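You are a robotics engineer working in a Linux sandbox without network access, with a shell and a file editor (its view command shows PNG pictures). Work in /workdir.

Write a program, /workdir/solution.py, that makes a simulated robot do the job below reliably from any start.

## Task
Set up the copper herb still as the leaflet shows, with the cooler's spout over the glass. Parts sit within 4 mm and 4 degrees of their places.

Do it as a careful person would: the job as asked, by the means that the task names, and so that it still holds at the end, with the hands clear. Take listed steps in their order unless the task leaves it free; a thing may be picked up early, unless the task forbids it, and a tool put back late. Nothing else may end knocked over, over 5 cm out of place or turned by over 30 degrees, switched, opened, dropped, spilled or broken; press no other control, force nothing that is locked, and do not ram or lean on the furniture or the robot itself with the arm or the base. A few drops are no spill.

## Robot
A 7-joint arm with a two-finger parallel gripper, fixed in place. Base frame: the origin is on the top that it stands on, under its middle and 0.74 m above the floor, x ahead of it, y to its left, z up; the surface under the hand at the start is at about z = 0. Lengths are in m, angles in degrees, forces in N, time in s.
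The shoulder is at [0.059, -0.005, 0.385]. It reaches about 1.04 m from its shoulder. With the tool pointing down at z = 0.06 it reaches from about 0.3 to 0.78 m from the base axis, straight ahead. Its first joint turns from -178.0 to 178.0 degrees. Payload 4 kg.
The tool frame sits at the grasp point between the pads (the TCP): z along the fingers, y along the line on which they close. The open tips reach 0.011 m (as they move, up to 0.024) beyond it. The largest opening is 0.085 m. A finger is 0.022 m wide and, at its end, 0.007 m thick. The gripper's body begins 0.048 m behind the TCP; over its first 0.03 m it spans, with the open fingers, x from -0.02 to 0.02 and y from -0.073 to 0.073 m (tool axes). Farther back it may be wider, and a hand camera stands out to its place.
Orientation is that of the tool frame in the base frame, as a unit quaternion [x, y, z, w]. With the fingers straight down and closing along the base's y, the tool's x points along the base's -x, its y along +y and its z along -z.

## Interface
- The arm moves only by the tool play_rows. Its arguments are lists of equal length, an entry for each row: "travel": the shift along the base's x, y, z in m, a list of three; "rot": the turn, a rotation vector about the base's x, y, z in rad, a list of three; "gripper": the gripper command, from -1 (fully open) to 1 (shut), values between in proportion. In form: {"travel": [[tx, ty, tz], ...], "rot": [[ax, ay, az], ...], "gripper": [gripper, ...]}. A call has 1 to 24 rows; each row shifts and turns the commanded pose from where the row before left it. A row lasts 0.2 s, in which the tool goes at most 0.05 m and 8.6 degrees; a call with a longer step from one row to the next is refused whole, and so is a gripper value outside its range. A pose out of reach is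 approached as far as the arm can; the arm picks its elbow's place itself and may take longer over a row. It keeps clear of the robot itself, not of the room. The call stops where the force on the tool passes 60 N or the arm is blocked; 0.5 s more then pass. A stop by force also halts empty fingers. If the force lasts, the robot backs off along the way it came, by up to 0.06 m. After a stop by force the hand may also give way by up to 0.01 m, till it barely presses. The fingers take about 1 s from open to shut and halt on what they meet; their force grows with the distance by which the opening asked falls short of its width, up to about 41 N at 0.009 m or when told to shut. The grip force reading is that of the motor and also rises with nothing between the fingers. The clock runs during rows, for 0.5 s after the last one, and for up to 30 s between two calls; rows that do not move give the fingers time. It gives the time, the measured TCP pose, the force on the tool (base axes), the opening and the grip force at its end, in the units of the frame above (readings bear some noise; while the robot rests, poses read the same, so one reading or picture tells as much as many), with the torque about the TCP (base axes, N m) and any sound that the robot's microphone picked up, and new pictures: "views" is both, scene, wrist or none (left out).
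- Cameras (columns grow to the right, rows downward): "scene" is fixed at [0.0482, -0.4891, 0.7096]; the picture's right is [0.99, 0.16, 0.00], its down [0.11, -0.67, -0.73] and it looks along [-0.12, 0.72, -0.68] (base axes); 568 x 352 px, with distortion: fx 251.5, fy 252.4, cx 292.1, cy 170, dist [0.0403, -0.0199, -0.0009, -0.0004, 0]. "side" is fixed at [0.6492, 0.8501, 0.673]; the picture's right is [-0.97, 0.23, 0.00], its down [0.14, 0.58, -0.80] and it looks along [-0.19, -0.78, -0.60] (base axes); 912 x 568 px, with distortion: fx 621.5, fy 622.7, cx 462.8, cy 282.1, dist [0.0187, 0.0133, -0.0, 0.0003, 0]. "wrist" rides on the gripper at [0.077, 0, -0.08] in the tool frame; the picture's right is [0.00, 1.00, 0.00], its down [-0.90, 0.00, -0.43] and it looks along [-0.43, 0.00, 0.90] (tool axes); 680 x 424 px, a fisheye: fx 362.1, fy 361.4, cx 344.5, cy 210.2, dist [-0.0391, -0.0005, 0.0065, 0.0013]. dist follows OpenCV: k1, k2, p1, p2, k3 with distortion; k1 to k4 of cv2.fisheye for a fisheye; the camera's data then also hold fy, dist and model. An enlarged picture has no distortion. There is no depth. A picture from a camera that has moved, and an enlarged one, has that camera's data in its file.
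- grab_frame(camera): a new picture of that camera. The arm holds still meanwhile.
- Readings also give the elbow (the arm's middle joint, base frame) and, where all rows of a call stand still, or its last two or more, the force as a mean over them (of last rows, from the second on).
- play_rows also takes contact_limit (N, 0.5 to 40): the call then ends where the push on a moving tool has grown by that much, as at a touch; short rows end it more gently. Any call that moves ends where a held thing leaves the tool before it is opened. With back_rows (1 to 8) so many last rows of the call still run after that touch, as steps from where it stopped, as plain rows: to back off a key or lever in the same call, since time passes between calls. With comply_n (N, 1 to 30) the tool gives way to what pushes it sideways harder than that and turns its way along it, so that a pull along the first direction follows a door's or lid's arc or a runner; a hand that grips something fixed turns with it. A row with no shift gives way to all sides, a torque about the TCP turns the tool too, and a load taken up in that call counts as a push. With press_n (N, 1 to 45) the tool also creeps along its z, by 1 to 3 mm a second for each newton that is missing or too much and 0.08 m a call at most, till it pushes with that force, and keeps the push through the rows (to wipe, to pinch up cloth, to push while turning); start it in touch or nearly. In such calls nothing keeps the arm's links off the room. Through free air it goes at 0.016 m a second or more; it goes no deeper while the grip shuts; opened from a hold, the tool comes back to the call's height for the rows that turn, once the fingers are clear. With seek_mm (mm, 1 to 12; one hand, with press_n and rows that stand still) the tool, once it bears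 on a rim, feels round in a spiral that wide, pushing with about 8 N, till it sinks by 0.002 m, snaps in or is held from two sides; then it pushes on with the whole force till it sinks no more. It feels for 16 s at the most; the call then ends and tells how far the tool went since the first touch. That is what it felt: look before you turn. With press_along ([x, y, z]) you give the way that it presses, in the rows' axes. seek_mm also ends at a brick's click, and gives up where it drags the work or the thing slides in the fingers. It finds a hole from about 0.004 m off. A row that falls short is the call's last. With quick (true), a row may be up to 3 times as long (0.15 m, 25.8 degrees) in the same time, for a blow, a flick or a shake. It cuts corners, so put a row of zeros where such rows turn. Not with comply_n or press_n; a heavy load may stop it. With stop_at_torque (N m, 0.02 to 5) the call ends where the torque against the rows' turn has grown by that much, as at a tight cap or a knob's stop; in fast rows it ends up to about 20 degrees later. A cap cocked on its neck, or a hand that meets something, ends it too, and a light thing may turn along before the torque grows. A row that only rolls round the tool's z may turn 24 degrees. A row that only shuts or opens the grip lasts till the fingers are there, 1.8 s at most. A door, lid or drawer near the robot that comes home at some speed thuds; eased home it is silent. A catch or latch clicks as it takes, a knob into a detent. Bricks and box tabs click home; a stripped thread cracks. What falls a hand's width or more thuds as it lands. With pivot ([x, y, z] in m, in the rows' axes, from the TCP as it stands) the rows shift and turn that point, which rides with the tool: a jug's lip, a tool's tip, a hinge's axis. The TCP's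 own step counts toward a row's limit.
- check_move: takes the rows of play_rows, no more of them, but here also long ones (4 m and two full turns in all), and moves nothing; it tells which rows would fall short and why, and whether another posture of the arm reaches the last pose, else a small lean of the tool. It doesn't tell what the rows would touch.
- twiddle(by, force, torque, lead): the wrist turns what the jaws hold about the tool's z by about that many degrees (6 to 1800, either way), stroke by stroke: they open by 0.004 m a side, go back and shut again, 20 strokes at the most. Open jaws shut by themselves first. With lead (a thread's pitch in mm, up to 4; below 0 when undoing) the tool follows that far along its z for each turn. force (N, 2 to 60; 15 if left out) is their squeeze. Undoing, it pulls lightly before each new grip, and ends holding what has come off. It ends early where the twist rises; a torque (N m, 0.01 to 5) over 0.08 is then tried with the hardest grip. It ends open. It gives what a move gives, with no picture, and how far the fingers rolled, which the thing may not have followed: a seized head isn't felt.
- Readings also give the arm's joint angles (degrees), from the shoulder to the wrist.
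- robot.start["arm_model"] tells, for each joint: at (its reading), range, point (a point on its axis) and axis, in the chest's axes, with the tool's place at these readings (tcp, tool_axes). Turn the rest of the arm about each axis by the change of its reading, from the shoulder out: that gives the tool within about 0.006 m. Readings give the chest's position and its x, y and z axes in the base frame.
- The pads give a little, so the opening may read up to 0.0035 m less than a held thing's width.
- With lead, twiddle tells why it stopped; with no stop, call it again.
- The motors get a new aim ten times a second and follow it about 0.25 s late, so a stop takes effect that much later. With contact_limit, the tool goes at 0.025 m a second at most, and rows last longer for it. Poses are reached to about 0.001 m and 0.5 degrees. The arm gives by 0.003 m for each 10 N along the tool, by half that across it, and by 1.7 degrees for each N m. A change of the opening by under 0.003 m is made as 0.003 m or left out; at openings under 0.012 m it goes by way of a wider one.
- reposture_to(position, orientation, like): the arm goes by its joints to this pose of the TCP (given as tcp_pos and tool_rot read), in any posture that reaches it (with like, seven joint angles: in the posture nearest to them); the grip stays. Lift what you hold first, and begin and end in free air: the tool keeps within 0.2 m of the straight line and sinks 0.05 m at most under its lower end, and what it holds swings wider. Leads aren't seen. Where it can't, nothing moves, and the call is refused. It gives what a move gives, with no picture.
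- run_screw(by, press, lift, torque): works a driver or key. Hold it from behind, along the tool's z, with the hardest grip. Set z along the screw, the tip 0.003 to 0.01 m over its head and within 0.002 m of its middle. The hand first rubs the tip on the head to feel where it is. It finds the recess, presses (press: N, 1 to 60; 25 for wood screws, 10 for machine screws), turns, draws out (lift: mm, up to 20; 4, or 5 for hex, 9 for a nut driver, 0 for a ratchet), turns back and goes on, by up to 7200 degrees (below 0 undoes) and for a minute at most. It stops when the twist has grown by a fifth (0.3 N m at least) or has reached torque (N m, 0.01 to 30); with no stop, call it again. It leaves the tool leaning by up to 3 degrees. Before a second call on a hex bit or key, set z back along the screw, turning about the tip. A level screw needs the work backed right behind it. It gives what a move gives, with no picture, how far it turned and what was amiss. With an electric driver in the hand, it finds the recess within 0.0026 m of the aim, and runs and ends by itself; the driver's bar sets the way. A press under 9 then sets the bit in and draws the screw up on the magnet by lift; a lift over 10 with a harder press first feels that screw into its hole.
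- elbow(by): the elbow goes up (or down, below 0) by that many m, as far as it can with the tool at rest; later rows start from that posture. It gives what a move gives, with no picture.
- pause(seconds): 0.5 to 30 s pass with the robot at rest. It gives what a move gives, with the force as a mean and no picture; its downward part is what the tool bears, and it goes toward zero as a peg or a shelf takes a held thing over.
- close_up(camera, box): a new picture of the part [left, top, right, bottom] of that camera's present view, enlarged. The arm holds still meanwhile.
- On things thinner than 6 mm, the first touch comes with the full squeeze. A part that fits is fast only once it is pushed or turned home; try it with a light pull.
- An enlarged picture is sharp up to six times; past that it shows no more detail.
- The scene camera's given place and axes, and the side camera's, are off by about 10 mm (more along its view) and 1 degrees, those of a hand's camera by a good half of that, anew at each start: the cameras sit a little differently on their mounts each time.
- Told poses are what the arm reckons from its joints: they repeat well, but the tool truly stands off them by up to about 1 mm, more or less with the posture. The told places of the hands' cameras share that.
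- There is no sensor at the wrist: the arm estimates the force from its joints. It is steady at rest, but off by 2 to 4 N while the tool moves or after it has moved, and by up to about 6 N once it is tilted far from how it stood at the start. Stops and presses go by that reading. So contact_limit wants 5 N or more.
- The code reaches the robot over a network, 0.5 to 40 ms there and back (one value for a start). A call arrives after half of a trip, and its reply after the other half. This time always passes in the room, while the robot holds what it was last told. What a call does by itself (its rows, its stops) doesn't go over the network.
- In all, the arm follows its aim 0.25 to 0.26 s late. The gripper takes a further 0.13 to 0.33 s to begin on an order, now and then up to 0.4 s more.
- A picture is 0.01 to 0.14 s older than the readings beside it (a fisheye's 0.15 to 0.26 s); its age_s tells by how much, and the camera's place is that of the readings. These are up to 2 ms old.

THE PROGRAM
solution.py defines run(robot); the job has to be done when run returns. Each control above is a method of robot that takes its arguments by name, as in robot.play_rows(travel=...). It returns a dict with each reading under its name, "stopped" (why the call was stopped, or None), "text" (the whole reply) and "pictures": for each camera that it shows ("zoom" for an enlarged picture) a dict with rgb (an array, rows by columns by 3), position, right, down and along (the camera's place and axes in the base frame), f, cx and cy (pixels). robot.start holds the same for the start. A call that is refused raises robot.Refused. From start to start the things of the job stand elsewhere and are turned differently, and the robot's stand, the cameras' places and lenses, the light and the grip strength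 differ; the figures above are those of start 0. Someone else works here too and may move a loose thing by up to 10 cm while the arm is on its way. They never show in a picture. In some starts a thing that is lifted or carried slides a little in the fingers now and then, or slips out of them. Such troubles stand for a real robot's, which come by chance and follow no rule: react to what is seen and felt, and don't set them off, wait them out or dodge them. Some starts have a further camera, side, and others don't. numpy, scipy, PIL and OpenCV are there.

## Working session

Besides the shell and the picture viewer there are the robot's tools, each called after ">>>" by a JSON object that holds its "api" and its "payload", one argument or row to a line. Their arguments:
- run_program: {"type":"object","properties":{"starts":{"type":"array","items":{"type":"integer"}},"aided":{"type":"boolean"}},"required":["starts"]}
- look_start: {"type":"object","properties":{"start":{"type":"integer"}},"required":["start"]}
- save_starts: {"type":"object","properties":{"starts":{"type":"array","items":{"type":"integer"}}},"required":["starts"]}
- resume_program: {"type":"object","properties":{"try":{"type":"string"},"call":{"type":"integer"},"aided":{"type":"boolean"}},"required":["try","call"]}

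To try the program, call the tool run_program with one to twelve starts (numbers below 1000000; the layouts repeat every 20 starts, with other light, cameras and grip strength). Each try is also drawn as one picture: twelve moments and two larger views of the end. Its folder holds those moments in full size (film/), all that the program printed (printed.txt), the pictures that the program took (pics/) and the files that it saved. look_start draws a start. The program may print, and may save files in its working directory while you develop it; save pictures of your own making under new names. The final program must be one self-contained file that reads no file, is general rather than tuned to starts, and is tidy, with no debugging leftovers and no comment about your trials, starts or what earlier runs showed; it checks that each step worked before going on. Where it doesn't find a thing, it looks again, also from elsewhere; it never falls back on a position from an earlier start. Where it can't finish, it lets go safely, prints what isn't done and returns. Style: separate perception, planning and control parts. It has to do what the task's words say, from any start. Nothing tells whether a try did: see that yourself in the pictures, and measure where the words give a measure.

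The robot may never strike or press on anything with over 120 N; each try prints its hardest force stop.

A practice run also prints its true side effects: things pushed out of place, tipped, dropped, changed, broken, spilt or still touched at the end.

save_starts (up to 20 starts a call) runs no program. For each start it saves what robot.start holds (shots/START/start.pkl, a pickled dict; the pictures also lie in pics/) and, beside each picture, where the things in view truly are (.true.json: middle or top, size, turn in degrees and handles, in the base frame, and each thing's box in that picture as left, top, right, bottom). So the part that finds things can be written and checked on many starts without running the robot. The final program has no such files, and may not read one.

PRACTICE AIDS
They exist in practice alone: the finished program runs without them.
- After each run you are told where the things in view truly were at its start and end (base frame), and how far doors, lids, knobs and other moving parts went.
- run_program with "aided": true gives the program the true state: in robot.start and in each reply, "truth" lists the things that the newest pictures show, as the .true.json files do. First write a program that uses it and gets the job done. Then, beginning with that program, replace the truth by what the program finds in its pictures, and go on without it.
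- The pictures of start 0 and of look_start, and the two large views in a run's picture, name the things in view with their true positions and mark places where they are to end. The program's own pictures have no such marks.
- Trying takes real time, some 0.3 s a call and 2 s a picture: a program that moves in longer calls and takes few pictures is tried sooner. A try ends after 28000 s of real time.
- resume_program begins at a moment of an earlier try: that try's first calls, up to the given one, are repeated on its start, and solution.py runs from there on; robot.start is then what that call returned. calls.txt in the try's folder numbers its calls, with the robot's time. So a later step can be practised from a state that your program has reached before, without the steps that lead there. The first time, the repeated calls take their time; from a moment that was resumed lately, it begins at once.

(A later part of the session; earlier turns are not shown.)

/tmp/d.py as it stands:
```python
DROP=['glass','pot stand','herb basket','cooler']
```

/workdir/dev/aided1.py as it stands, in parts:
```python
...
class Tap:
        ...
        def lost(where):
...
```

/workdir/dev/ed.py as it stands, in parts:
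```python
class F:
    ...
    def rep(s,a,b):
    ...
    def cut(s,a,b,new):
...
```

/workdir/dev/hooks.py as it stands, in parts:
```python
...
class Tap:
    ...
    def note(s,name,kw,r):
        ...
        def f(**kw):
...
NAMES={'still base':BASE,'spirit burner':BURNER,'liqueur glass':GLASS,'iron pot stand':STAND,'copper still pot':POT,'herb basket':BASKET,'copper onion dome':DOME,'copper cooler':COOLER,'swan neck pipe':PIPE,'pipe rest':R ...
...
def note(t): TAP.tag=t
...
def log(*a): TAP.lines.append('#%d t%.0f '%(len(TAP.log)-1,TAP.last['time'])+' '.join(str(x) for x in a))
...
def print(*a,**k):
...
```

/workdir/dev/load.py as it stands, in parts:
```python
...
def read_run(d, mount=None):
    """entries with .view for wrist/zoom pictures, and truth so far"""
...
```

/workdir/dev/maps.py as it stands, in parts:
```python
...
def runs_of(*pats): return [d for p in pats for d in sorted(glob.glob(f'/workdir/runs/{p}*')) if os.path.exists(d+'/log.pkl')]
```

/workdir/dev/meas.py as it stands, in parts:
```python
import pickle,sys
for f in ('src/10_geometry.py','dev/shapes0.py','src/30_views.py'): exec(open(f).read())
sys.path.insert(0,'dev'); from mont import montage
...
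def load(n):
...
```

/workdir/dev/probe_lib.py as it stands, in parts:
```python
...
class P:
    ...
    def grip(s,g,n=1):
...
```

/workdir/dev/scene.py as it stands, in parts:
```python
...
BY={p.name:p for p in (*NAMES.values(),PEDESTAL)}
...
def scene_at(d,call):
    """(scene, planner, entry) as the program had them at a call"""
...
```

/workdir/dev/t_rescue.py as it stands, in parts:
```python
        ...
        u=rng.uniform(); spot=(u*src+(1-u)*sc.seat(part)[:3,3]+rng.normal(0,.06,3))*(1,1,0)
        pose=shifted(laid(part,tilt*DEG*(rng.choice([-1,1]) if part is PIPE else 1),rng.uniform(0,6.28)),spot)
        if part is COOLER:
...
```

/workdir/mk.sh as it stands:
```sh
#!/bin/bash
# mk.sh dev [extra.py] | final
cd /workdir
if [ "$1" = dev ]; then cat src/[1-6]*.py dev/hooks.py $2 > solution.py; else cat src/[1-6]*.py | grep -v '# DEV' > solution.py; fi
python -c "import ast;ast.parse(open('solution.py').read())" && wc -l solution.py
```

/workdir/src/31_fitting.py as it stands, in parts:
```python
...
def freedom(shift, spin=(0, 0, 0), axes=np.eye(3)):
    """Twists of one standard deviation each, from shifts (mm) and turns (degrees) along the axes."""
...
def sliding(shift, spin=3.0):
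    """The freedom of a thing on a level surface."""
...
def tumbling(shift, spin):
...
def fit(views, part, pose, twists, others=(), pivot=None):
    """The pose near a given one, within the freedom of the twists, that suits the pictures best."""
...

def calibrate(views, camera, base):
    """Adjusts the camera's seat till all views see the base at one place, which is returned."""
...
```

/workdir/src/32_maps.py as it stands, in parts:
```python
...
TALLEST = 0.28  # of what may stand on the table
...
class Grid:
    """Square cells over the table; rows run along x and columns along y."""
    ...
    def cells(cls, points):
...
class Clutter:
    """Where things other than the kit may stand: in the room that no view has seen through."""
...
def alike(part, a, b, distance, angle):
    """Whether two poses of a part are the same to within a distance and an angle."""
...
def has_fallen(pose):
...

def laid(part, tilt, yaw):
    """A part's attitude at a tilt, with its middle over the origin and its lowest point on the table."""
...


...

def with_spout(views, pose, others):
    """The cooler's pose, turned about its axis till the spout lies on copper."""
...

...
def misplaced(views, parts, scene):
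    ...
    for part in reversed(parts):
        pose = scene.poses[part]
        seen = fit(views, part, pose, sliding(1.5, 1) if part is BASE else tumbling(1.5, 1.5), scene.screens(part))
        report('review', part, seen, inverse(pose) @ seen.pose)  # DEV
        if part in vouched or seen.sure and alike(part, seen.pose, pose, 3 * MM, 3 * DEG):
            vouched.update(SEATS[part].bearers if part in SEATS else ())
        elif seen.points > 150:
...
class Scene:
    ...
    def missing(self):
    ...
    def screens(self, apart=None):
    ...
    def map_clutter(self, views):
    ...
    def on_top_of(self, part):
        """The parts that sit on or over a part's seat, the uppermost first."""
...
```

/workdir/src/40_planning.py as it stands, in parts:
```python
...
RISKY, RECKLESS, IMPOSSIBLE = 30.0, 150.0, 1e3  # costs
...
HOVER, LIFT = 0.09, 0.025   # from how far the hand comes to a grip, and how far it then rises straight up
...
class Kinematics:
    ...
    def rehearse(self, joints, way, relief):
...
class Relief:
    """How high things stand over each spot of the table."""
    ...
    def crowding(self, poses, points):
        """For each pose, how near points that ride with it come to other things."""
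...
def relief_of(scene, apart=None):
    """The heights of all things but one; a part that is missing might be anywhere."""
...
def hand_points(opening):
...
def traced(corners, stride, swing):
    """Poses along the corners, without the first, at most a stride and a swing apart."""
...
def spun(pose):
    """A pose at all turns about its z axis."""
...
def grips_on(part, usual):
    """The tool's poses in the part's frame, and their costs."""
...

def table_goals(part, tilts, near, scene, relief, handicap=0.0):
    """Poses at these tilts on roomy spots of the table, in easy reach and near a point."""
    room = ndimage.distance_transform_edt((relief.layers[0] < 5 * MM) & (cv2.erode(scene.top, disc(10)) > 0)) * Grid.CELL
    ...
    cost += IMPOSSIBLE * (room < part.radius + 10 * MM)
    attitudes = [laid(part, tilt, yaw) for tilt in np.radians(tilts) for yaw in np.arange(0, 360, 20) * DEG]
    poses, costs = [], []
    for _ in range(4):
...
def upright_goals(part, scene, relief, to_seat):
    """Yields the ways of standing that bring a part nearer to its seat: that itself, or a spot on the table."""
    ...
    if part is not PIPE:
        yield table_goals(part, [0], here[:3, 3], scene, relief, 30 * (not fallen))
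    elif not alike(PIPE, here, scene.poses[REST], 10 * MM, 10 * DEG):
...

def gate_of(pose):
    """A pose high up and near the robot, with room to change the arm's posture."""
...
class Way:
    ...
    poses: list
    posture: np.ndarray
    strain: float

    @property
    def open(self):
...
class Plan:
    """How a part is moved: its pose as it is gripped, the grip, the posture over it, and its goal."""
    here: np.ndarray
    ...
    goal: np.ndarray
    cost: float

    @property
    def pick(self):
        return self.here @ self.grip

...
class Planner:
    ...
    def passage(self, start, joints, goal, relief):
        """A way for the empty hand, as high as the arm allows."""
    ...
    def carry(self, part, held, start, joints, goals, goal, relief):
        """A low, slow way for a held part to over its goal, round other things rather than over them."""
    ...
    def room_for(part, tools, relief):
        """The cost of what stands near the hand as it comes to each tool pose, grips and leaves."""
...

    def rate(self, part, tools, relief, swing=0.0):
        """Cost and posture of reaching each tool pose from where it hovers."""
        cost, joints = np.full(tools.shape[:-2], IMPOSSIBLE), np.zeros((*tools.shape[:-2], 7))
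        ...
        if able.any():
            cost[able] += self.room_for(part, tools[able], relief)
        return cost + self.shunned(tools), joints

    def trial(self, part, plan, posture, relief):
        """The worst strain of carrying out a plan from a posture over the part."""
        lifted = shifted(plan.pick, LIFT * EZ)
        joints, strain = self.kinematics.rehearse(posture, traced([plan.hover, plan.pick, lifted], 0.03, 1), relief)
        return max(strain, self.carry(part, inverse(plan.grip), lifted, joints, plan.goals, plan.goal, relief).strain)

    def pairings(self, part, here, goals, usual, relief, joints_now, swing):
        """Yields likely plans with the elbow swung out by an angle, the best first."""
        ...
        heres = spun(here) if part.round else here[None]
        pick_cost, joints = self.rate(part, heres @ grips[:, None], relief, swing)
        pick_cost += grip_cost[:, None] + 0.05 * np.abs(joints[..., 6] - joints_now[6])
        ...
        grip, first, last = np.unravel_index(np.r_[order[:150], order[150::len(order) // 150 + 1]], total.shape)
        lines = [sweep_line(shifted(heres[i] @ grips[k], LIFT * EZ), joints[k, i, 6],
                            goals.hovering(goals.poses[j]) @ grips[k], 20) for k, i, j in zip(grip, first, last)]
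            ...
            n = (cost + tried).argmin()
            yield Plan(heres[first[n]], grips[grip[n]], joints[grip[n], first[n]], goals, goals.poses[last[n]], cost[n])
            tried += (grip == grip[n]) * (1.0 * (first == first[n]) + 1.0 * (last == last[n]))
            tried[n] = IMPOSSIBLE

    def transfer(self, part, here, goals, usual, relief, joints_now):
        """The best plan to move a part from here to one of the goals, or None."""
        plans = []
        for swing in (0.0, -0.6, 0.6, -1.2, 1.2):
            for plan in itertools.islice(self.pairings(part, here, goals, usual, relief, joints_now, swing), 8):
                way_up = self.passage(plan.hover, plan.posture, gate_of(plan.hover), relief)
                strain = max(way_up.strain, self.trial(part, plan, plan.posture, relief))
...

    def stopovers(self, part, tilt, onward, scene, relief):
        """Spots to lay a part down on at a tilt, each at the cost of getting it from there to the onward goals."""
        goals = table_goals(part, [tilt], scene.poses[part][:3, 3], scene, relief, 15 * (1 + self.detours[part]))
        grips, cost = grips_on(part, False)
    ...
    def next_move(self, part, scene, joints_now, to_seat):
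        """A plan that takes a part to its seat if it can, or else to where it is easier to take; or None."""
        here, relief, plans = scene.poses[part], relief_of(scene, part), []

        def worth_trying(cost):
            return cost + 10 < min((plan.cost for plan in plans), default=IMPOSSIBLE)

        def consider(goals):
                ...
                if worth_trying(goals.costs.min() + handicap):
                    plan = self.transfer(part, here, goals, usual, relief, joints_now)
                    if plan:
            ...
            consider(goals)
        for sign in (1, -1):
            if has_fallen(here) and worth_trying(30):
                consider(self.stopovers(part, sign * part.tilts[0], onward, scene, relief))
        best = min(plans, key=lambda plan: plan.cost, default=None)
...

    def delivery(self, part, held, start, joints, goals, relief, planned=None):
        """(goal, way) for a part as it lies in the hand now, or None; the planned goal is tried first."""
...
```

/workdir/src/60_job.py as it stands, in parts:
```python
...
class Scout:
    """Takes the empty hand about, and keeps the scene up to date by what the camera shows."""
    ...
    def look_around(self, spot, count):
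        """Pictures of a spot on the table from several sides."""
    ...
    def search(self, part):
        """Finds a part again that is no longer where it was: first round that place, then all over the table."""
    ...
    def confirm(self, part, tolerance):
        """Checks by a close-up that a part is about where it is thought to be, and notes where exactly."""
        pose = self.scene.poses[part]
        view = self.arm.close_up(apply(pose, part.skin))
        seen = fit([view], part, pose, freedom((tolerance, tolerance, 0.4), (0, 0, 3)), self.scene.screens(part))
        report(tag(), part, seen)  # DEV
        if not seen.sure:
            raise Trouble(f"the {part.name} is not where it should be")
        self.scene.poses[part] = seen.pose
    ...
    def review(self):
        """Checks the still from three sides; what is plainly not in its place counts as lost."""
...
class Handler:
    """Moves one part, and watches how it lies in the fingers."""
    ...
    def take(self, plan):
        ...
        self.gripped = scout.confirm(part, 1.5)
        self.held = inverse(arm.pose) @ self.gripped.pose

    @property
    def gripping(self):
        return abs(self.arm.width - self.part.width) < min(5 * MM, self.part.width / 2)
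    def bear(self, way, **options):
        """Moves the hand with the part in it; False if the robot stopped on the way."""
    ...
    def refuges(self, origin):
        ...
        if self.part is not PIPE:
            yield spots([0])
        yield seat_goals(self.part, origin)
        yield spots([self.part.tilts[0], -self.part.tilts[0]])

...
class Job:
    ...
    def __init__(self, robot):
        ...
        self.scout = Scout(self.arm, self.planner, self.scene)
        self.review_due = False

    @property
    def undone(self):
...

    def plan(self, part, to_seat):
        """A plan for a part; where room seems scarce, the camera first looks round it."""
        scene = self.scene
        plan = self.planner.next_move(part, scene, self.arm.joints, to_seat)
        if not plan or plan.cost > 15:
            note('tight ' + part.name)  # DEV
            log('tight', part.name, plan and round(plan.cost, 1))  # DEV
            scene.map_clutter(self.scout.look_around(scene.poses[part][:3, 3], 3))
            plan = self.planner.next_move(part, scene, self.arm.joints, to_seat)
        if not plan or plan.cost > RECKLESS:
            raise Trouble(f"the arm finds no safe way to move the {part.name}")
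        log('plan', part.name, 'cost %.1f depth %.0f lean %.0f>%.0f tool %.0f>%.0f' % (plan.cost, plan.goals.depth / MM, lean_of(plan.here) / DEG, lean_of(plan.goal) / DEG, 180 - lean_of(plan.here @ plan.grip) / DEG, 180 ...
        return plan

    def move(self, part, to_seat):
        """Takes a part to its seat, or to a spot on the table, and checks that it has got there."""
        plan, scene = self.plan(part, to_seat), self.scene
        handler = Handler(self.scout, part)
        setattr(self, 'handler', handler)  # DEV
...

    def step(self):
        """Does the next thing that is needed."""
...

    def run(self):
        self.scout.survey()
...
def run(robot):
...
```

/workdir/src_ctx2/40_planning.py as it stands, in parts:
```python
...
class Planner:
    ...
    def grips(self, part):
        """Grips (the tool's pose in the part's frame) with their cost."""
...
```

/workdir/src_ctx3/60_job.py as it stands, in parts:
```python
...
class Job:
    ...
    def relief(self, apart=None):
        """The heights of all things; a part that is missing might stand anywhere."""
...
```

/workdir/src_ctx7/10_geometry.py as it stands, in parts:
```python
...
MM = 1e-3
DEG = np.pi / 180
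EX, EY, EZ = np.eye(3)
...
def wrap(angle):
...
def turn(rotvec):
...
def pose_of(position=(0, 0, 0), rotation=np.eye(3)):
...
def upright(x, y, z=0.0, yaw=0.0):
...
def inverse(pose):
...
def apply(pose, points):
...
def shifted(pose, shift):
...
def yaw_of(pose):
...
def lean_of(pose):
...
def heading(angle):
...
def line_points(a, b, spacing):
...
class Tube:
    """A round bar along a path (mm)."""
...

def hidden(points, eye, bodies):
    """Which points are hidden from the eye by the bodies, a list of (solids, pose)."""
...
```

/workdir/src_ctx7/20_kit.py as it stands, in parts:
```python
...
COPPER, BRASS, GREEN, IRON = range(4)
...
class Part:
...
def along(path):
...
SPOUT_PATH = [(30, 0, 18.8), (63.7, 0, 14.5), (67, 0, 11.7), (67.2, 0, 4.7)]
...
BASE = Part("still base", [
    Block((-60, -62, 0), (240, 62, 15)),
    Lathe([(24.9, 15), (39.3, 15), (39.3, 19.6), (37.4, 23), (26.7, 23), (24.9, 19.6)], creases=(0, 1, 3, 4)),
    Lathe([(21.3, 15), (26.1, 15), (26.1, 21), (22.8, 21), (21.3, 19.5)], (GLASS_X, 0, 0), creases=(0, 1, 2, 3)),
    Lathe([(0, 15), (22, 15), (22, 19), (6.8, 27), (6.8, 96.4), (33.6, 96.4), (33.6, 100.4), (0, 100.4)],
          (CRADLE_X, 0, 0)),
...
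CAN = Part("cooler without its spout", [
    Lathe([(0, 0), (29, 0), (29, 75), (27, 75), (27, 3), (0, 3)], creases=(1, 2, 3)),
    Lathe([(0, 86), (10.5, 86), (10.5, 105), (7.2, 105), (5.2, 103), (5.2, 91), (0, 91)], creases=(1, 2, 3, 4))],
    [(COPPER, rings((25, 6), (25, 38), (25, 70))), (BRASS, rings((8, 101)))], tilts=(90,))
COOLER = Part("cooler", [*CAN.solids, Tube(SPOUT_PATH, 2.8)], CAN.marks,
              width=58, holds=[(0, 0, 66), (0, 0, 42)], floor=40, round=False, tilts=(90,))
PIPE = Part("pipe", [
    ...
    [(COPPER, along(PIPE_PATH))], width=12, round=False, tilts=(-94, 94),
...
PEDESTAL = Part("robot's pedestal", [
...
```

```bash
cd /workdir && cat > dev/t_spout.py <<'EOF'
exec(open('/workdir/dev/maps.py').read())
SP=Part("spout",[Tube(SPOUT_PATH,2.8)],[(COPPER,along(SPOUT_PATH))],round=False)
R={}
for d in runs_of(*sys.argv[1:]):
    try: E,m=read_run(d)
    except Exception: continue
    L=pickle.load(open(d+'/log.pkl','rb'))
    for e in E:
        t=e['tag'].split()
        if e['cam']!='zoom' or not (t[0]=='review' or t[-1]=='cooler' and t[0] in('hover','open','shut','above','done')): continue
        P=L[min(e['call']+1,len(L)-1)]['poses']
        if 'cooler' not in P: continue
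        m.pose=e['cal']; v=view_of(e); pose=P['cooler']; oth=[(BY[n].solids,p) for n,p in P.items() if n!='cooler']
        tr=e['T'].get('copper cooler'); bad=tr['tilt']<2 and abs(wrap(yaw_of(pose)-tr['yaw']*DEG))>6*DEG or np.linalg.norm(apply(pose,COOLER.centre)-tr['centre'])>6*MM
        for yaw in (0,8,-15,60):
            p=pose@upright(0,0,0,yaw*DEG); s=fit([v],SP,p,tumbling(.2,.3),[(CAN.solids,p),*oth])
            R.setdefault((t[0],yaw if not bad else 'bad'),[]).append((s.edges,s.colour,s.points,d[-11:],e['call']))
            if bad: break
        e.pop('view')
for k in sorted(R,key=str):
    a=np.array([r[:3] for r in R[k]]); b=a[a[:,2]>20]
    print(k,len(a),'seen',len(b),'edges',np.percentile(b[:,0],[0,10,50,90,100]) if len(b) else '','colour',np.percentile(b[:,1],[0,10,50,90]) if len(b) else '')
print(sorted([(round(float(r[0]),2),round(r[1],2),*r[2:]) for k in R if k[1]==0 for r in R[k] if r[2]>20])[:10])
EOF
timeout 560 python dev/t_spout.py 021 025 028 2>&1 | cut -c1-500 | tail -32
```

```text
('above', 'bad') 2 seen 2 edges [-0.01 -0.01  0.    0.01  0.01] colour [0.   0.02 0.11 0.2 ]
('above', -15) 31 seen 26 edges [-0.08 -0.03  0.01  0.15  0.45] colour [0.  0.  0.  0.5]
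('above', 0) 31 seen 26 edges [0.41 0.48 0.56 0.67 0.77] colour [0.35 0.69 1.   1.  ]
('above', 60) 31 seen 19 edges [-0.04 -0.03  0.02  0.05  0.1 ] colour [0.  0.  0.  0.2]
('above', 8) 31 seen 26 edges [-0.05 -0.    0.08  0.25  0.47] colour [0.   0.   0.02 0.59]
('done', 'bad') 3 seen 3 edges [0.05 0.09 0.25 0.26 0.27] colour [0.   0.   0.   0.09]
('done', -15) 26 seen 26 edges [-0.04 -0.02  0.03  0.07  0.15] colour [0.   0.   0.   0.56]
('done', 0) 26 seen 26 edges [0.4  0.46 0.54 0.66 0.7 ] colour [0.23 0.4  1.   1.  ]
('done', 60) 26 seen 19 edges [-0.04 -0.    0.01  0.03  0.05] colour [0.   0.   0.   0.06]
('done', 8) 26 seen 26 edges [-0.11 -0.02  0.04  0.18  0.39] colour [0.   0.   0.   0.48]
('hover', 'bad') 3 seen 3 edges [0.   0.01 0.02 0.02 0.02] colour [0.   0.   0.   0.11]
('hover', -15) 36 seen 36 edges [-0.07 -0.02 -0.    0.04  0.16] colour [0.   0.   0.   0.22]
('hover', 0) 36 seen 36 edges [0.44 0.5  0.57 0.63 0.7 ] colour [0.13 0.23 1.   1.  ]
('hover', 60) 36 seen 29 edges [-0.   -0.    0.01  0.03  0.05] colour [0.   0.   0.   0.03]
('hover', 8) 36 seen 36 edges [-0.14  0.01  0.05  0.16  0.33] colour [0.   0.   0.   0.52]
('open', 'bad') 2 seen 2 edges [-0.09 -0.08 -0.04  0.    0.01] colour [0.   0.03 0.13 0.23]
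('open', -15) 35 seen 34 edges [-0.02 -0.01  0.01  0.11  0.31] colour [0.   0.   0.   0.22]
('open', 0) 35 seen 33 edges [0.34 0.49 0.56 0.67 0.76] colour [0.14 0.4  1.   1.  ]
('open', 60) 35 seen 24 edges [-0.03 -0.02  0.01  0.04  0.21] colour [0.  0.  0.  0.2]
('open', 8) 35 seen 31 edges [-0.01  0.01  0.05  0.16  0.45] colour [0.   0.   0.   0.78]
('review', 'bad') 9 seen 7 edges [-0.07 -0.06  0.03  0.1   0.11] colour [0. 0. 0. 1.]
('review', -15) 225 seen 95 edges [-0.09 -0.03  0.03  0.09  0.18] colour [0.   0.   0.   0.32]
('review', 0) 225 seen 88 edges [-0.29  0.11  0.44  0.66  0.77] colour [0.25 0.76 1.   1.  ]
('review', 60) 225 seen 87 edges [-0.09 -0.01  0.03  0.1   0.17] colour [0.   0.   0.   0.12]
('review', 8) 225 seen 89 edges [-0.13 -0.02  0.06  0.15  0.21] colour [0.   0.   0.11 0.33]
('shut', 'bad') 2 seen 2 edges [-0.06 -0.06 -0.02  0.01  0.02] colour [0.   0.02 0.11 0.2 ]
('shut', -15) 35 seen 31 edges [-0.03 -0.01  0.02  0.17  0.33] colour [0.   0.   0.   0.22]
('shut', 0) 35 seen 31 edges [0.32 0.48 0.57 0.69 0.75] colour [0.13 0.49 1.   1.  ]
('shut', 60) 35 seen 24 edges [-0.02 -0.01  0.01  0.04  0.27] colour [0.  0.  0.  0.2]
('shut', 8) 35 seen 31 edges [-0.11  0.    0.05  0.2   0.49] colour [0.  0.  0.  0.7]
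[(-0.29, 0.92, 44, '021_start57', 1790), (-0.05, 1.0, 32, '028_start22', 420), (-0.02, 1.0, 21, '028_start20', 284), (-0.02, 1.0, 45, '021_start57', 379), (0.0, 1.0, 24, '028_start22', 116), (0.03, 1.0, 22, '021_start57', 1786), (0.07, 1.0, 40, '028_start22', 201), (0.09, 0.56, 34, '025_start73', 89), (0.11, 0.63, 37, '025_start69', 1032), (0.11, 1.0, 31, '028_start29', 119)]
```

```bash
cd /workdir && PYTHONPATH=dev python - <<'EOF'
from ed import F
with F('src/10_geometry.py') as f:
    f.rep('''def hidden(points, eye, bodies):''','''def embedded(points, bodies):
    """Which points lie inside the bodies, a list of (solids, pose)."""
    inside = np.zeros(points.shape[:-1], bool)
    for solids, pose in bodies:
        local = apply(inverse(pose), points)
        for solid in solids:
            near = np.sum((local - solid.centre) ** 2, axis=-1) < solid.bound ** 2
            inside[near] |= solid.inside(local[near])
    return inside


def hidden(points, eye, bodies):''')
with F('src/20_kit.py') as f:
    f.rep('''COOLER = Part("cooler", [*CAN.solids, Tube(SPOUT_PATH, 2.8)], CAN.marks,''','''SPOUT = Part("cooler's spout", [Tube(SPOUT_PATH, 2.8)], [(COPPER, along(SPOUT_PATH))], round=False)
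COOLER = Part("cooler", CAN.solids + SPOUT.solids, CAN.marks,''')
with F('src/31_fitting.py') as f:
    f.rep('''def calibrate(views, camera, base):''','''def borne_out(views, part, seen, others):
    """Whether a sighting is sure; that of the cooler also needs its spout to show wherever it is in sight."""
    if part is not COOLER:
        return seen.sure
    spout = fit(views, SPOUT, seen.pose, tumbling(0.2, 0.3), [(CAN.solids, seen.pose), *others])
    DEBUG and log('   hand spout e%.2f c%.2f n%d' % (spout.edges, spout.colour, spout.points))  # DEV
    return seen.sure and (spout.points < 25 or spout.edges > (0.2 if spout.colour > 0.1 else 0.35))


def calibrate(views, camera, base):''')
with F('src/32_maps.py') as f:
    f.rep('''        pose = scene.poses[part]
        seen = fit(views, part, pose, sliding(1.5, 1) if part is BASE else tumbling(1.5, 1.5), scene.screens(part))
''','''        pose, others = scene.poses[part], scene.screens(part)
        seen = fit(views, part, pose, sliding(1.5, 1) if part is BASE else tumbling(1.5, 1.5), others)
''')
    f.rep('''        if part in vouched or seen.sure and alike(part, seen.pose, pose, 3 * MM, 3 * DEG):
            vouched.update''','''        good = borne_out(views, part, seen, others) and alike(part, seen.pose, pose, 3 * MM, 3 * DEG)
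        if good or part in vouched and part.round:
            vouched.update''')
with F('src/60_job.py') as f:
    f.rep('''        pose = self.scene.poses[part]
        view = self.arm.close_up(apply(pose, part.skin))
        seen = fit([view], part, pose, freedom((tolerance, tolerance, 0.4), (0, 0, 3)), self.scene.screens(part))
''','''        pose, others = self.scene.poses[part], self.scene.screens(part)
        views = [self.arm.close_up(apply(pose, part.skin))]
        seen = fit(views, part, pose, freedom((tolerance, tolerance, 0.4), (0, 0, 3)), others)
''')
    f.rep('''        if not seen.sure:
            raise Trouble(f"the {part.name} is not where it should be")''','''        if not borne_out(views, part, seen, others):
            raise Trouble(f"the {part.name} is not where it should be")''')
    f.rep('''        self.held = inverse(arm.pose) @ self.gripped.pose
''','''        self.held = inverse(arm.pose) @ self.gripped.pose
        if plan.way_out.any() and not self.bear(drawn_out(arm.pose, plan.way_out), contact_limit=10):
            raise Trouble(f"the {part.name} is caught")
''')
    f.cut('''    def plan(self, part, to_seat):''','''        handler = Handler(self.scout, part)''','''    def plan(self, part, to_seat):
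        """A safe plan for a part, or None; where room seems scarce, the camera first looks round it."""
        scene = self.scene
        plan = self.planner.next_move(part, scene, self.arm.joints, to_seat)
        if not plan or plan.cost > 15:
            note('tight ' + part.name)  # DEV
            log('tight', part.name, plan and round(plan.cost, 1))  # DEV
            scene.map_clutter(self.scout.look_around(scene.poses[part][:3, 3], 3))
            plan = self.planner.next_move(part, scene, self.arm.joints, to_seat)
        plan and log('plan', part.name, 'cost %.1f depth %.0f lean %.0f>%.0f tool %.0f>%.0f' % (plan.cost, plan.goals.depth / MM, lean_of(plan.here) / DEG, lean_of(plan.goal) / DEG, 180 - lean_of(plan.here @ plan.grip) / DEG, 180 - lean_of(plan.goal @ plan.grip) / DEG), plan.way_out / MM if plan.way_out.any() else '')  # DEV
        return plan if plan and plan.cost < RECKLESS else None

    def move(self, part, plan):
        """Carries out a plan, and checks that the part has got there."""
        scene = self.scene
''')
    f.cut('''    def step(self):''','''    def run(self):''','''    def advance(self):
        """Moves the part whose turn it is, or first another one that keeps the hand from it."""
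        scene, due = self.scene, self.undone[0]
        part = self.hemmed_in or (scene.on_top_of(due) or [due])[0]
        plan = self.plan(part, to_seat=part is due)
        obstacle = self.planner.obstacle(part, scene) if not plan or plan.cost > 2 * RISKY else None
        self.hemmed_in = part if obstacle else None
        if obstacle:
            print(f"The {obstacle.name} has to make room for the {part.name}.")
            part, plan = obstacle, self.plan(obstacle, to_seat=False)
        if not plan:
            raise Trouble(f"the arm finds no safe way to move the {part.name}")
        self.move(part, plan)

    def step(self):
        """Does the next thing that is needed."""
        if self.scene.missing:
            self.scout.search(self.scene.missing[0])
        elif self.review_due:
            self.scout.review()
            self.review_due = False
        else:
            self.advance()

''')
    f.rep('''        self.review_due = False

    @property''','''        self.review_due, self.hemmed_in = False, None

    @property''')
with F('src/40_planning.py') as f:
    f.rep('''def gate_of(pose):''','''def way_out(part, here, others, relief):
    """The shift that brings a part out from under the other bodies; zero if it is free, None if it is caught."""
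    points = apply(here, part.skin[::3])
    shifts = [distance * heading(bearing * DEG) + lift * EZ for distance in (0.025, 0.05, 0.08, 0.12)
              for lift in (15 * MM, 5 * MM) for bearing in range(0, 360, 30)]
    shifts.sort(key=lambda shift: np.hypot(*shift[:2]) + relief.layers[15][Grid.cells(points + shift)].mean())
    touching = embedded(points, others).sum()
    for shift in [np.zeros(3), *shifts]:
        corners = [0 * EZ, shift * EZ, shift, shift + TALLEST * EZ]
        path = np.vstack([line_points(a, b, 4 * MM) for a, b in zip(corners, corners[1:])])
        if embedded(points + path[:, None], others).sum(axis=1).max() <= touching + 3:
            return shift
    return np.zeros(3) if lean_of(here) < 10 * DEG else None


def drawn_out(pose, shift):
    """The poses on the way that first rises and then goes sideways by a shift."""
    return traced([pose, shifted(pose, shift * EZ), shifted(pose, shift)], 0.004, 1)


def gate_of(pose):''')
    f.rep('''    """How a part is moved: its pose as it is gripped, the grip, the posture over it, and its goal."""''','''    """How a part is moved: its pose as it is gripped, the grip, the posture over it, its goal and its way out."""''')
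    f.rep('''    cost: float

    @property
    def pick(self):''','''    cost: float
    way_out: np.ndarray = None

    @property
    def pick(self):''')
    f.cut('''        lifted = shifted(plan.pick, LIFT * EZ)
''','''    def pairings(''','''        lifted = shifted(plan.pick, plan.way_out + LIFT * EZ)
        joints, strain = self.kinematics.rehearse(posture, traced([plan.hover, plan.pick, lifted], 0.03, 1), relief)
        if plan.way_out.any():
            strain += relief.crowding(np.array(drawn_out(plan.pick, plan.way_out)), hand_points(part.width)).max()
        return max(strain, self.carry(part, inverse(plan.grip), lifted, joints, plan.goals, plan.goal, relief).strain)

''')
    f.rep('''    def transfer(self, part, here, goals, usual, relief, joints_now):''','''    def transfer(self, part, here, shift, goals, usual, relief, joints_now):''')
    f.rep('''        """The best plan to move a part from here to one of the goals, or None."""''','''        """The best plan to move a part from here, by way of a shift, to one of the goals; or None."""''')
    f.rep('''                way_up = self.passage(plan.hover''','''                plan.way_out = shift
                way_up = self.passage(plan.hover''')
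    f.rep('''        here, relief, plans = scene.poses[part], relief_of(scene, part), []
''','''        here, relief, plans = scene.poses[part], relief_of(scene, part), []
        shift = way_out(part, here, scene.screens(part), relief)
        if shift is None:
            return None
''')
    f.rep('''self.transfer(part, here, goals, usual, relief, joints_now)''','''self.transfer(part, here, shift, goals, usual, relief, joints_now)''')
    f.rep('''    def delivery(self''','''    def access(self, part, here, bodies, clutter):
        """The least cost of gripping a part among the bodies and taking it out."""
        relief, (grips, cost) = Relief(bodies, clutter), grips_on(part, False)
        shift = way_out(part, here, [(body.solids, pose) for body, pose in bodies], relief)
        if shift is None:
            return IMPOSSIBLE
        tools = (spun(here) if part.round else here[None]) @ grips[:, None]
        costs = [self.rate(part, pose_of(share * shift) @ tools, relief)[0] for share in (0, 1)]
        return min(np.min(np.maximum(*costs) + cost[:, None]), IMPOSSIBLE)

    def obstacle(self, part, scene):
        """The part to take away first where other parts keep the hand from this one, or None."""
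        here, bodies = scene.poses[part], scene.bodies(part)
        fixed = [(body, pose) for body, pose in bodies if body not in SEATS]
        as_it_is, cleared = (self.access(part, here, some, scene.clutter_heights) for some in (bodies, fixed))
        DEBUG and log('access', part.name, as_it_is, cleared)  # DEV
        if as_it_is < cleared + 15:
            return None

        def looming(body):
            x, y, z = (apply(scene.poses[body], body.skin) - apply(here, part.centre)).T
            return np.max((z + 0.03) / (np.hypot(x, y) + 0.02))

        nearest = max((body for body, _ in bodies if body in SEATS), key=looming)
        return (scene.on_top_of(nearest) or [nearest])[0]

    def delivery(self''')
EOF
cat > /tmp/p.py <<'EOF'
exec(open('/workdir/dev/maps.py').read())
DEBUG=True; log=print
for d,call,part in (('028_start24',450,COOLER),('022_start65',-2,PIPE),('021_start45',-2,PIPE)):
    sc,P,e=scene_at('runs/'+d,call); print(d,[p.name for p in sc.missing])
    if part not in sc.poses: continue
    for k in range(4):
        t=time.time(); print('  out',way_out(part,sc.poses[part],sc.screens(part),relief_of(sc,part)),'%.0fs'%(time.time()-t))
        p=P.next_move(part,sc,e['q'],k==0); print('  plan',p and (round(p.cost),p.goals.depth,lean_of(p.goal)/DEG),'%.0fs'%(time.time()-t),flush=True)
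        if p and p.cost<60: break
        o=P.obstacle(part,sc); print('  obstacle',o and o.name)
        if not o: break
        p=P.next_move(o,sc,e['q'],False); print('  ->',p and (round(p.cost),p.goal[:3,3]))
        if not p: break
        sc.poses[o]=p.goal
EOF
timeout 570 python /tmp/p.py 2>&1 | cut -c1-160 | tail -50
```

```text
028_start24 []
  out [ 0.04 -0.03  0.01] 0s
  plan None 82s
access cooler 1000.0 4.844439727056968
  obstacle dome
  -> (32, array([0.4 , 0.35, 0.  ]))
  out [ 0.04 -0.03  0.01] 0s
  plan None 45s
access cooler 1000.0 4.844439727056968
  obstacle herb basket
  -> (32, array([ 0.44, -0.15,  0.  ]))
  out [ 0.04 -0.03  0.01] 1s
  plan None 50s
access cooler 1000.0 4.844439727056968
  obstacle pot
  -> (33, array([0.3 , 0.26, 0.  ]))
  out [-0.   -0.03  0.01] 0s
  plan None 48s
access cooler 7.526704806201634 4.844439727056968
  obstacle None
022_start65 []
  out [0. 0. 0.] 0s
  plan None 22s
access pipe 1000.0 19.828183224237698
  obstacle cooler
  -> (31, array([0.57, 0.05, 0.  ]))
  out [0. 0. 0.] 0s
  plan None 10s
access pipe 1000.0 19.828183224237698
  obstacle dome
  -> (31, array([0.39, 0.4 , 0.  ]))
  out [0. 0. 0.] 0s
  plan None 10s
access pipe 1000.0 19.828183224237698
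  obstacle glass
  -> (34, array([0.75, 0.05, 0.  ]))
  out [0. 0. 0.] 0s
  plan None 9s
access pipe 1000.0 19.828183224237698
  obstacle herb basket
  -> (32, array([0.42, 0.05, 0.  ]))
021_start45 []
  out [0. 0. 0.] 0s
  plan (34, 0.0, np.float64(94.0)) 8s
```

```bash
cd /workdir && PYTHONPATH=dev python - <<'EOF'
from ed import F
with F('src/40_planning.py') as f:
    f.rep('''        if plan.way_out.any():
            strain += relief.crowding(np.array(drawn_out(plan.pick, plan.way_out)), hand_points(part.width)).max()
''','')
    f.rep('''    def rate(self, part, tools, relief, swing=0.0):
        """Cost and posture of reaching each tool pose from where it hovers."""''','''    def rate(self, part, tools, relief, swing=0.0, shift=np.zeros(3)):
        """Cost and posture of reaching each tool pose from where it hovers, and of going on by a shift."""''')
    f.rep('''            cost[able] += self.room_for(part, tools[able], relief)
''','''            onward = [relief.crowding(pose_of(share * shift) @ tools[able], hand_points(part.width))
                      for share in (0.5, 1) if shift.any()]
            cost[able] += np.max([self.room_for(part, tools[able], relief), *onward], axis=0)
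''')
    f.rep('''    def pairings(self, part, here, goals,''','''    def pairings(self, part, here, shift, goals,''')
    f.rep('''self.rate(part, heres @ grips[:, None], relief, swing)''','''self.rate(part, heres @ grips[:, None], relief, swing, shift)''')
    f.rep('''shifted(heres[i] @ grips[k], LIFT * EZ)''','''shifted(heres[i] @ grips[k], shift + LIFT * EZ)''')
    f.rep('''            yield Plan(heres[first[n]], grips[grip[n]], joints[grip[n], first[n]], goals, goals.poses[last[n]], cost[n])
''','''            k, i, j = grip[n], first[n], last[n]
            yield Plan(heres[i], grips[k], joints[k, i], shift, goals, goals.poses[j], cost[n])
''')
    f.rep('''            tried += (grip == grip[n]) * (1.0 * (first == first[n]) + 1.0 * (last == last[n]))''','''            tried += (grip == k) * (1.0 * (first == i) + 1.0 * (last == j))''')
    f.rep('''self.pairings(part, here, goals, usual''','''self.pairings(part, here, shift, goals, usual''')
    f.rep('''                plan.way_out = shift
''','')
    f.rep('''    cost: float
    way_out: np.ndarray = None
''','''    cost: float
''')
    f.rep('''    posture: np.ndarray
    goals: Goals
''','''    posture: np.ndarray
    way_out: np.ndarray
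    goals: Goals
''')
    f.rep('''the posture over it, its goal and its way out."""''','''the posture over it, its way out and its goal."""''')
    f.rep('''        costs = [self.rate(part, pose_of(share * shift) @ tools, relief)[0] for share in (0, 1)]
        return min(np.min(np.maximum(*costs) + cost[:, None]), IMPOSSIBLE)''','''        return min(np.min(self.rate(part, tools, relief, shift=shift)[0] + cost[:, None]), IMPOSSIBLE)''')
EOF
cat > /tmp/p.py <<'EOF'
exec(open('/workdir/dev/maps.py').read())
DEBUG=True; log=print
d,call,part={'a':('028_start24',450,COOLER),'b':('022_start65',-2,PIPE)}[sys.argv[1]]
sc,P,e=scene_at('runs/'+d,call)
for k in range(7):
    o=P.obstacle(part,sc); print('  obstacle',o and o.name,flush=True)
    if not o: break
    p=P.next_move(o,sc,e['q'],False); sc.poses[o]=p.goal
for k in range(4):
    t=time.time(); p=P.next_move(part,sc,e['q'],False); print('  plan',p and (round(p.cost),p.goals.depth,lean_of(p.goal)/DEG,p.way_out),'%.0fs'%(time.time()-t),flush=True)
    if not p or lean_of(p.goal)<.1: break
    sc.poses[part]=p.goal
pickle.dump({b.name:v for b,v in sc.poses.items()},open('/tmp/poses_%s.pkl'%sys.argv[1],'wb'))
EOF
(timeout 500 python /tmp/p.py b > /tmp/b.txt 2>&1 &); timeout 500 python /tmp/p.py a 2>&1 | cut -c1-160 | tail -20; sleep 20; cut -c1-160 /tmp/b.txt | tail -22
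```

```text
access cooler 1000.0 4.844439727056968
  obstacle dome
access cooler 1000.0 4.844439727056968
  obstacle herb basket
access cooler 1000.0 4.844439727056968
  obstacle pot
access cooler 7.526704806201634 4.844439727056968
  obstacle None
  plan None 52s
access pipe 1000.0 19.828183224237698
  obstacle cooler
access pipe 1000.0 19.828183224237698
  obstacle dome
access pipe 1000.0 19.828183224237698
  obstacle glass
access pipe 1000.0 19.828183224237698
  obstacle herb basket
access pipe 1000.0 19.828183224237698
  obstacle pot
access pipe 1000.0 19.828183224237698
  obstacle pot stand
access pipe 1000.0 19.828183224237698
  obstacle cooler
  plan None 9s
```

```bash
cd /workdir && cat > /tmp/q.py <<'EOF'
exec(open('/workdir/dev/maps.py').read())
sc,P,e=scene_at('runs/028_start24',450); sc.poses={BY[n]:p for n,p in pickle.load(open('/tmp/poses_a.pkl','rb')).items()}
part=COOLER; here=sc.poses[part]; rel=relief_of(sc,part); sh=way_out(part,here,sc.screens(part),rel); print(sh,here[:3,3],here[:3,0],here[:3,2])
grips,gc=grips_on(part,False); c,j=P.rate(part,here[None]@grips[:,None],rel,0,sh); c=c[:,0]+gc; o=np.argsort(c)[:8]
for k in o: print(round(c[k]),'tool z in part',grips[k][:3,2],'y',grips[k][:3,1],'at',grips[k][:3,3]/MM,'world z',(here@grips[k])[:3,2])
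print((c<100).sum())
for g in [table_goals(part,[0],here[:3,3],sc,rel),table_goals(part,[90],here[:3,3],sc,rel),table_goals(part,[-90],here[:3,3],sc,rel)]:
    pc=P.rate(part,g.poses@grips[c<100][:,None],rel)[0]; print('place',pc.min(axis=1).round())
g=P.stopovers(part,90,list(upright_goals(part,sc,rel,False)),sc,rel); print(g.costs.min())
EOF
python /tmp/q.py | cut -c1-200
```

```text
[-0.   -0.03  0.01] [0.49 0.1  0.04] [0.21 0.   0.98] [-0.07  1.    0.01]
8 tool z in part [-0.97 -0.26 -0.  ] y [ 0.26 -0.97  0.  ] at [14.55  3.9  42.  ] world z [-0.45 -0.02 -0.89]
9 tool z in part [-0.97 -0.26 -0.  ] y [ 0.26 -0.97  0.  ] at [15.52  4.16 34.5 ] world z [-0.45 -0.02 -0.89]
9 tool z in part [-0.97 -0.26 -0.  ] y [ 0.26 -0.97  0.  ] at [15.52  4.16 49.5 ] world z [-0.45 -0.02 -0.89]
12 tool z in part [-0.93 -0.25  0.26] y [ 0.26 -0.97  0.  ] at [13.12  3.51 54.6 ] world z [-0.46  0.24 -0.86]
13 tool z in part [-0.97 -0.26 -0.  ] y [-0.26  0.97  0.  ] at [15.52  4.16 34.5 ] world z [-0.45 -0.02 -0.89]
14 tool z in part [-0.93 -0.25  0.26] y [ 0.26 -0.97  0.  ] at [14.06  3.77 62.1 ] world z [-0.46  0.24 -0.86]
16 tool z in part [-0.97 -0.26 -0.  ] y [-0.26  0.97  0.  ] at [14.55  3.9  42.  ] world z [-0.45 -0.02 -0.89]
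16 tool z in part [-0.93 -0.25  0.26] y [-0.26  0.97  0.  ] at [13.12  3.51 54.6 ] world z [-0.46  0.24 -0.86]
10
place [1162. 1170. 1171. 1162. 1101. 1142. 1101. 1133. 1101. 1142.]
place [1044. 1044. 1043. 1043. 1034. 1034. 1034. 1038. 1038. 1034.]
place [1163. 1163. 1162. 1162. 1163. 1163. 1163. 1163. 1163. 1163.]
22.355351928719692
```

```bash
cd /workdir && grep -n 'laid(\|table_goals\|stopovers(' src/*.py | cut -c1-170; PYTHONPATH=dev python - <<'EOF'
from ed import F
with F('src/32_maps.py') as f:
    f.cut('''def laid(part, tilt, yaw):''','''def with_spout(''','''def tilted(part, degrees):
    return turn(degrees * DEG * (EY if part.round else EX))


def laid(part, rotation, step):
    """A part's attitudes at all yaws a step apart, with its middle over the origin and its lowest point on the table."""
    pose = pose_of(-(rotation @ part.centre) * (1, 1, 0) - (part.skin @ rotation[2]).min() * EZ, rotation)
    return [upright(0, 0, 0, yaw) @ pose for yaw in np.arange(0, 360, step) * DEG]


def lying(part, tilts, step):
    """The attitudes of a part at these tilts, about a step apart (degrees)."""
    steps = [step / max(abs(np.sin(tilt * DEG)), 1e-3) if part.round else step for tilt in tilts]
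    return [pose for tilt, step in zip(tilts, steps) for pose in laid(part, tilted(part, tilt), step)]


''')
with F('src/40_planning.py') as f:
    f.rep('''def table_goals(part, tilts, near, scene, relief, handicap=0.0):
    """Poses at these tilts on roomy spots of the table, in easy reach and near a point."""''','''def table_goals(part, rotation, near, scene, relief, handicap=0.0):
    """Poses, tilted by a rotation, on roomy spots of the table that are in easy reach and near a point."""''')
    f.rep('''    attitudes = [laid(part, tilt, yaw) for tilt in np.radians(tilts) for yaw in np.arange(0, 360, 20) * DEG]
    poses, costs = [], []''','''    attitudes, poses, costs = laid(part, rotation, 20), [], []''')
    f.rep('''table_goals(part, [0], here''','''table_goals(part, np.eye(3), here''')
    f.rep('''    def stopovers(self, part, tilt, onward, scene, relief):
        """Spots to lay a part down on at a tilt, each''','''    def stopovers(self, part, rotation, onward, scene, relief):
        """Spots to lay a part down on, each''')
    f.rep('''table_goals(part, [tilt], scene''','''table_goals(part, rotation, scene''')
    f.rep('''        for sign in (1, -1):
            if has_fallen(here) and worth_trying(30):
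                consider(self.stopovers(part, sign * part.tilts[0], onward, scene, relief))''','''        for rotation, cost in ((tilted(part, part.tilts[0]), 30), (tilted(part, -part.tilts[0]), 30), (here[:3, :3], 60)):
            if has_fallen(here) and worth_trying(cost):
                consider(self.stopovers(part, rotation, onward, scene, relief))''')
    f.cut('''    def access(self''','''    def delivery(self''','''    def access(self, part, here, bodies, clutter):
        """The least cost of gripping a part among the bodies and taking it out, and that grip's tool poses."""
        relief, (grips, cost) = Relief(bodies, clutter), grips_on(part, False)
        shift = way_out(part, here, [(body.solids, pose) for body, pose in bodies], relief)
        if shift is None:
            return IMPOSSIBLE, None
        tools = (spun(here) if part.round else here[None]) @ grips[:, None]
        costs = self.rate(part, tools, relief, shift=shift)[0] + cost[:, None]
        best = tools.reshape(-1, 4, 4)[costs.argmin()]
        return min(costs.min(), IMPOSSIBLE), np.array([best, shifted(best, shift)])

    def obstacle(self, part, scene):
        """The part to take away first where other parts keep the hand from this one, or None."""
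        here, bodies = scene.poses[part], scene.bodies(part)
        cleared, tools = self.access(part, here, [body for body in bodies if body[0] not in SEATS], scene.clutter_heights)
        DEBUG and log('access', part.name, self.access(part, here, bodies, scene.clutter_heights)[0], cleared)  # DEV
        if self.access(part, here, bodies, scene.clutter_heights)[0] < cleared + 15:
            return None

        def hindrance(other):
            relief = Relief([(other, scene.poses[other])], 0)
            return self.room_for(part, tools, relief).sum() + relief.crowding(here[None], part.skin)[0]

        worst = max((other for other in SEATS if other is not part), key=hindrance)
        return (scene.on_top_of(worst) or [worst])[0]

''')
with F('src/60_job.py') as f:
    f.rep('''            yield spots([0])
''','''            yield spots(np.eye(3))
''')
    f.rep('''        yield spots([self.part.tilts[0], -self.part.tilts[0]])''','''        for sign in (1, -1):
            yield spots(tilted(self.part, sign * self.part.tilts[0]))''')
EOF
sed -i "s/laid(part,tilt\*DEG\*(rng.choice(\[-1,1\]) if part is PIPE else 1),rng.uniform(0,6.28))/upright(0,0,0,rng.uniform(0,6.28))@laid(part,tilted(part,tilt*(rng.choice([-1,1]) if part is PIPE else 1)),400)[0]/" dev/t_rescue.py
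(timeout 500 python /tmp/p.py b > /tmp/b.txt 2>&1 &); timeout 500 python /tmp/p.py a 2>&1 | cut -c1-160 | tail -20; sleep 20; cut -c1-160 /tmp/b.txt | tail -22
```

```text
src/32_maps.py:185:def laid(part, tilt, yaw):
src/32_maps.py:193:    return [laid(part, tilt, yaw) for tilt in np.radians(tilts)
src/40_planning.py:301:def table_goals(part, tilts, near, scene, relief, handicap=0.0):
src/40_planning.py:307:    attitudes = [laid(part, tilt, yaw) for tilt in np.radians(tilts) for yaw in np.arange(0, 360, 20) * DEG]
src/40_planning.py:324:        yield table_goals(part, [0], here[:3, 3], scene, relief, 30 * (not fallen))
src/40_planning.py:503:    def stopovers(self, part, tilt, onward, scene, relief):
src/40_planning.py:505:        goals = table_goals(part, [tilt], scene.poses[part][:3, 3], scene, relief, 15 * (1 + self.detours[part]))
src/40_planning.py:539:                consider(self.stopovers(part, sign * part.tilts[0], onward, scene, relief))
src/60_job.py:290:        spots = functools.partial(table_goals, self.part, near=self.arm.pose[:3, 3], scene=self.scene, relief=self.relief)
access cooler 1000.0 4.844439727056968
  obstacle dome
access cooler 1000.0 4.844439727056968
  obstacle herb basket
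access cooler 1000.0 4.844439727056968
  obstacle pot
access cooler 7.526704806201634 4.844439727056968
  obstacle None
  plan (39, 0.0, np.float64(89.323999021527), array([-0.  , -0.03,  0.01])) 75s
  plan (11, 0.0, np.float64(0.0), array([0., 0., 0.])) 1s
access pipe 1000.0 19.828183224237698
  obstacle dome
access pipe 1000.0 19.828183224237698
  obstacle herb basket
access pipe 1000.0 19.828183224237698
  obstacle pot
access pipe 1000.0 19.828183224237698
  obstacle pot stand
access pipe 1000.0 19.828183224237698
  obstacle spirit burner
access pipe 19.828183224237698 19.828183224237698
  obstacle None
  plan (32, 0.012, np.float64(0.0), array([0., 0., 0.])) 3s
```

```bash
cd /workdir && cat > dev/restore.py <<'EOF'

def _restored(self):
    L=pickle.load(open('/workdir/runs/%s/log.pkl'%RESTORE[0],'rb')); e=L[RESTORE[1]]; sc=self.scene
    by={p.name:p for p in (*NAMES.values(),PEDESTAL)}
    self.arm.camera.pose=e['cal']; sc.poses={by[n]:p for n,p in e['poses'].items()}
    self.arm.camera.wood=Camera(cv2.imread('/workdir/runs/%s/pics/000_wrist.png'%RESTORE[0])[...,::-1]).wood
    for x in L[:RESTORE[1]]:
        for n,p in (x['poses'] or {}).items():
            if by[n] not in sc.poses: sc.lost[by[n]]=p
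    sc.clutter_heights,sc.top=pickle.loads(zlib.decompress([x['clutter'] for x in L[:RESTORE[1]+1] if 'clutter' in x][-1]))
    sc.clutter=Clutter(sc.bodies())
    for k,z in enumerate(Clutter.LEVELS): sc.clutter.clear[k]=np.minimum(1.3*z+.02,TALLEST)>sc.clutter_heights+.001; sc.clutter.blocked[k]=1
Scout.survey=_restored
EOF
echo "RESTORE=('028_start24',438)" > /tmp/d.py; ./mk.sh dev '/tmp/d.py dev/restore.py'; sed -n 436,439p runs/028_start24/calls.txt
```

```text
2286 solution.py
436 943.1 s play_rows
437 944.2 s pause
438 944.2 s close_up
439 976.7 s play_rows
```

>>> {"api": "resume_program", "payload": {
  "try": "028_start24",
  "call": 437,
  "aided": true
}}

```text
start 24: the program ran to its end; ended at 1744 s after 324 calls; force stops 0; side effects: none; picture: runs/029_start24/film.png
truly, at the start (base frame, m): still base middle [0.464, 0.184, 0.058], turned 39.0 degrees; spirit burner middle [0.663, 0.203, 0.02], turned -30.0 degrees; iron pot stand middle [0.797, 0.429, 0.029], turned 139.0 degrees; copper still pot middle [0.75, 0.135, 0.047], turned -132.0 degrees; herb basket middle [0.699, 0.341, 0.022], turned -19.0 degrees; copper onion dome middle [0.298, -0.137, 0.044], turned -101.0 degrees; liqueur glass middle [0.366, -0.023, 0.034], turned 10.0 degrees; copper cooler middle [0.471, -0.151, 0.053], turned 170.0 degrees; swan neck pipe middle [0.577, 0.013, 0.074], turned -150.0 degrees; pipe rest middle [0.577, 0.013, 0.04], turned -150.0 degrees; leaflet middle [0.756, -0.129, 0.133], turned -136.0 degrees
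truly, at the end (base frame, m): still base middle [0.464, 0.184, 0.058], turned 39.0 degrees; spirit burner middle [0.394, 0.127, 0.035], turned -97.0 degrees; iron pot stand middle [0.394, 0.127, 0.044], turned 83.0 degrees; copper still pot middle [0.395, 0.127, 0.113], turned -158.0 degrees; herb basket middle [0.396, 0.126, 0.154], turned -18.0 degrees; copper onion dome middle [0.396, 0.127, 0.21], turned -56.0 degrees; liqueur glass middle [0.551, 0.255, 0.049], turned -9.0 degrees; copper cooler middle [0.516, 0.226, 0.153], turned 39.0 degrees; swan neck pipe middle [0.448, 0.17, 0.249], turned 40.0 degrees
resumed ['stopped', 'text', 'time', 'tcp_pos', 'tool_rot', 'wrist_force', 'mean force', 'moment', 'grip_width', 'gripper_force', 'joint angles', 'elbow', 'chest position', 'chest axes', 'truth', 'pictures', 'arm_model']
#12 The dome has to make room for the cooler.
#54 The herb basket has to make room for the cooler.
#96 The pot has to make room for the cooler.
```

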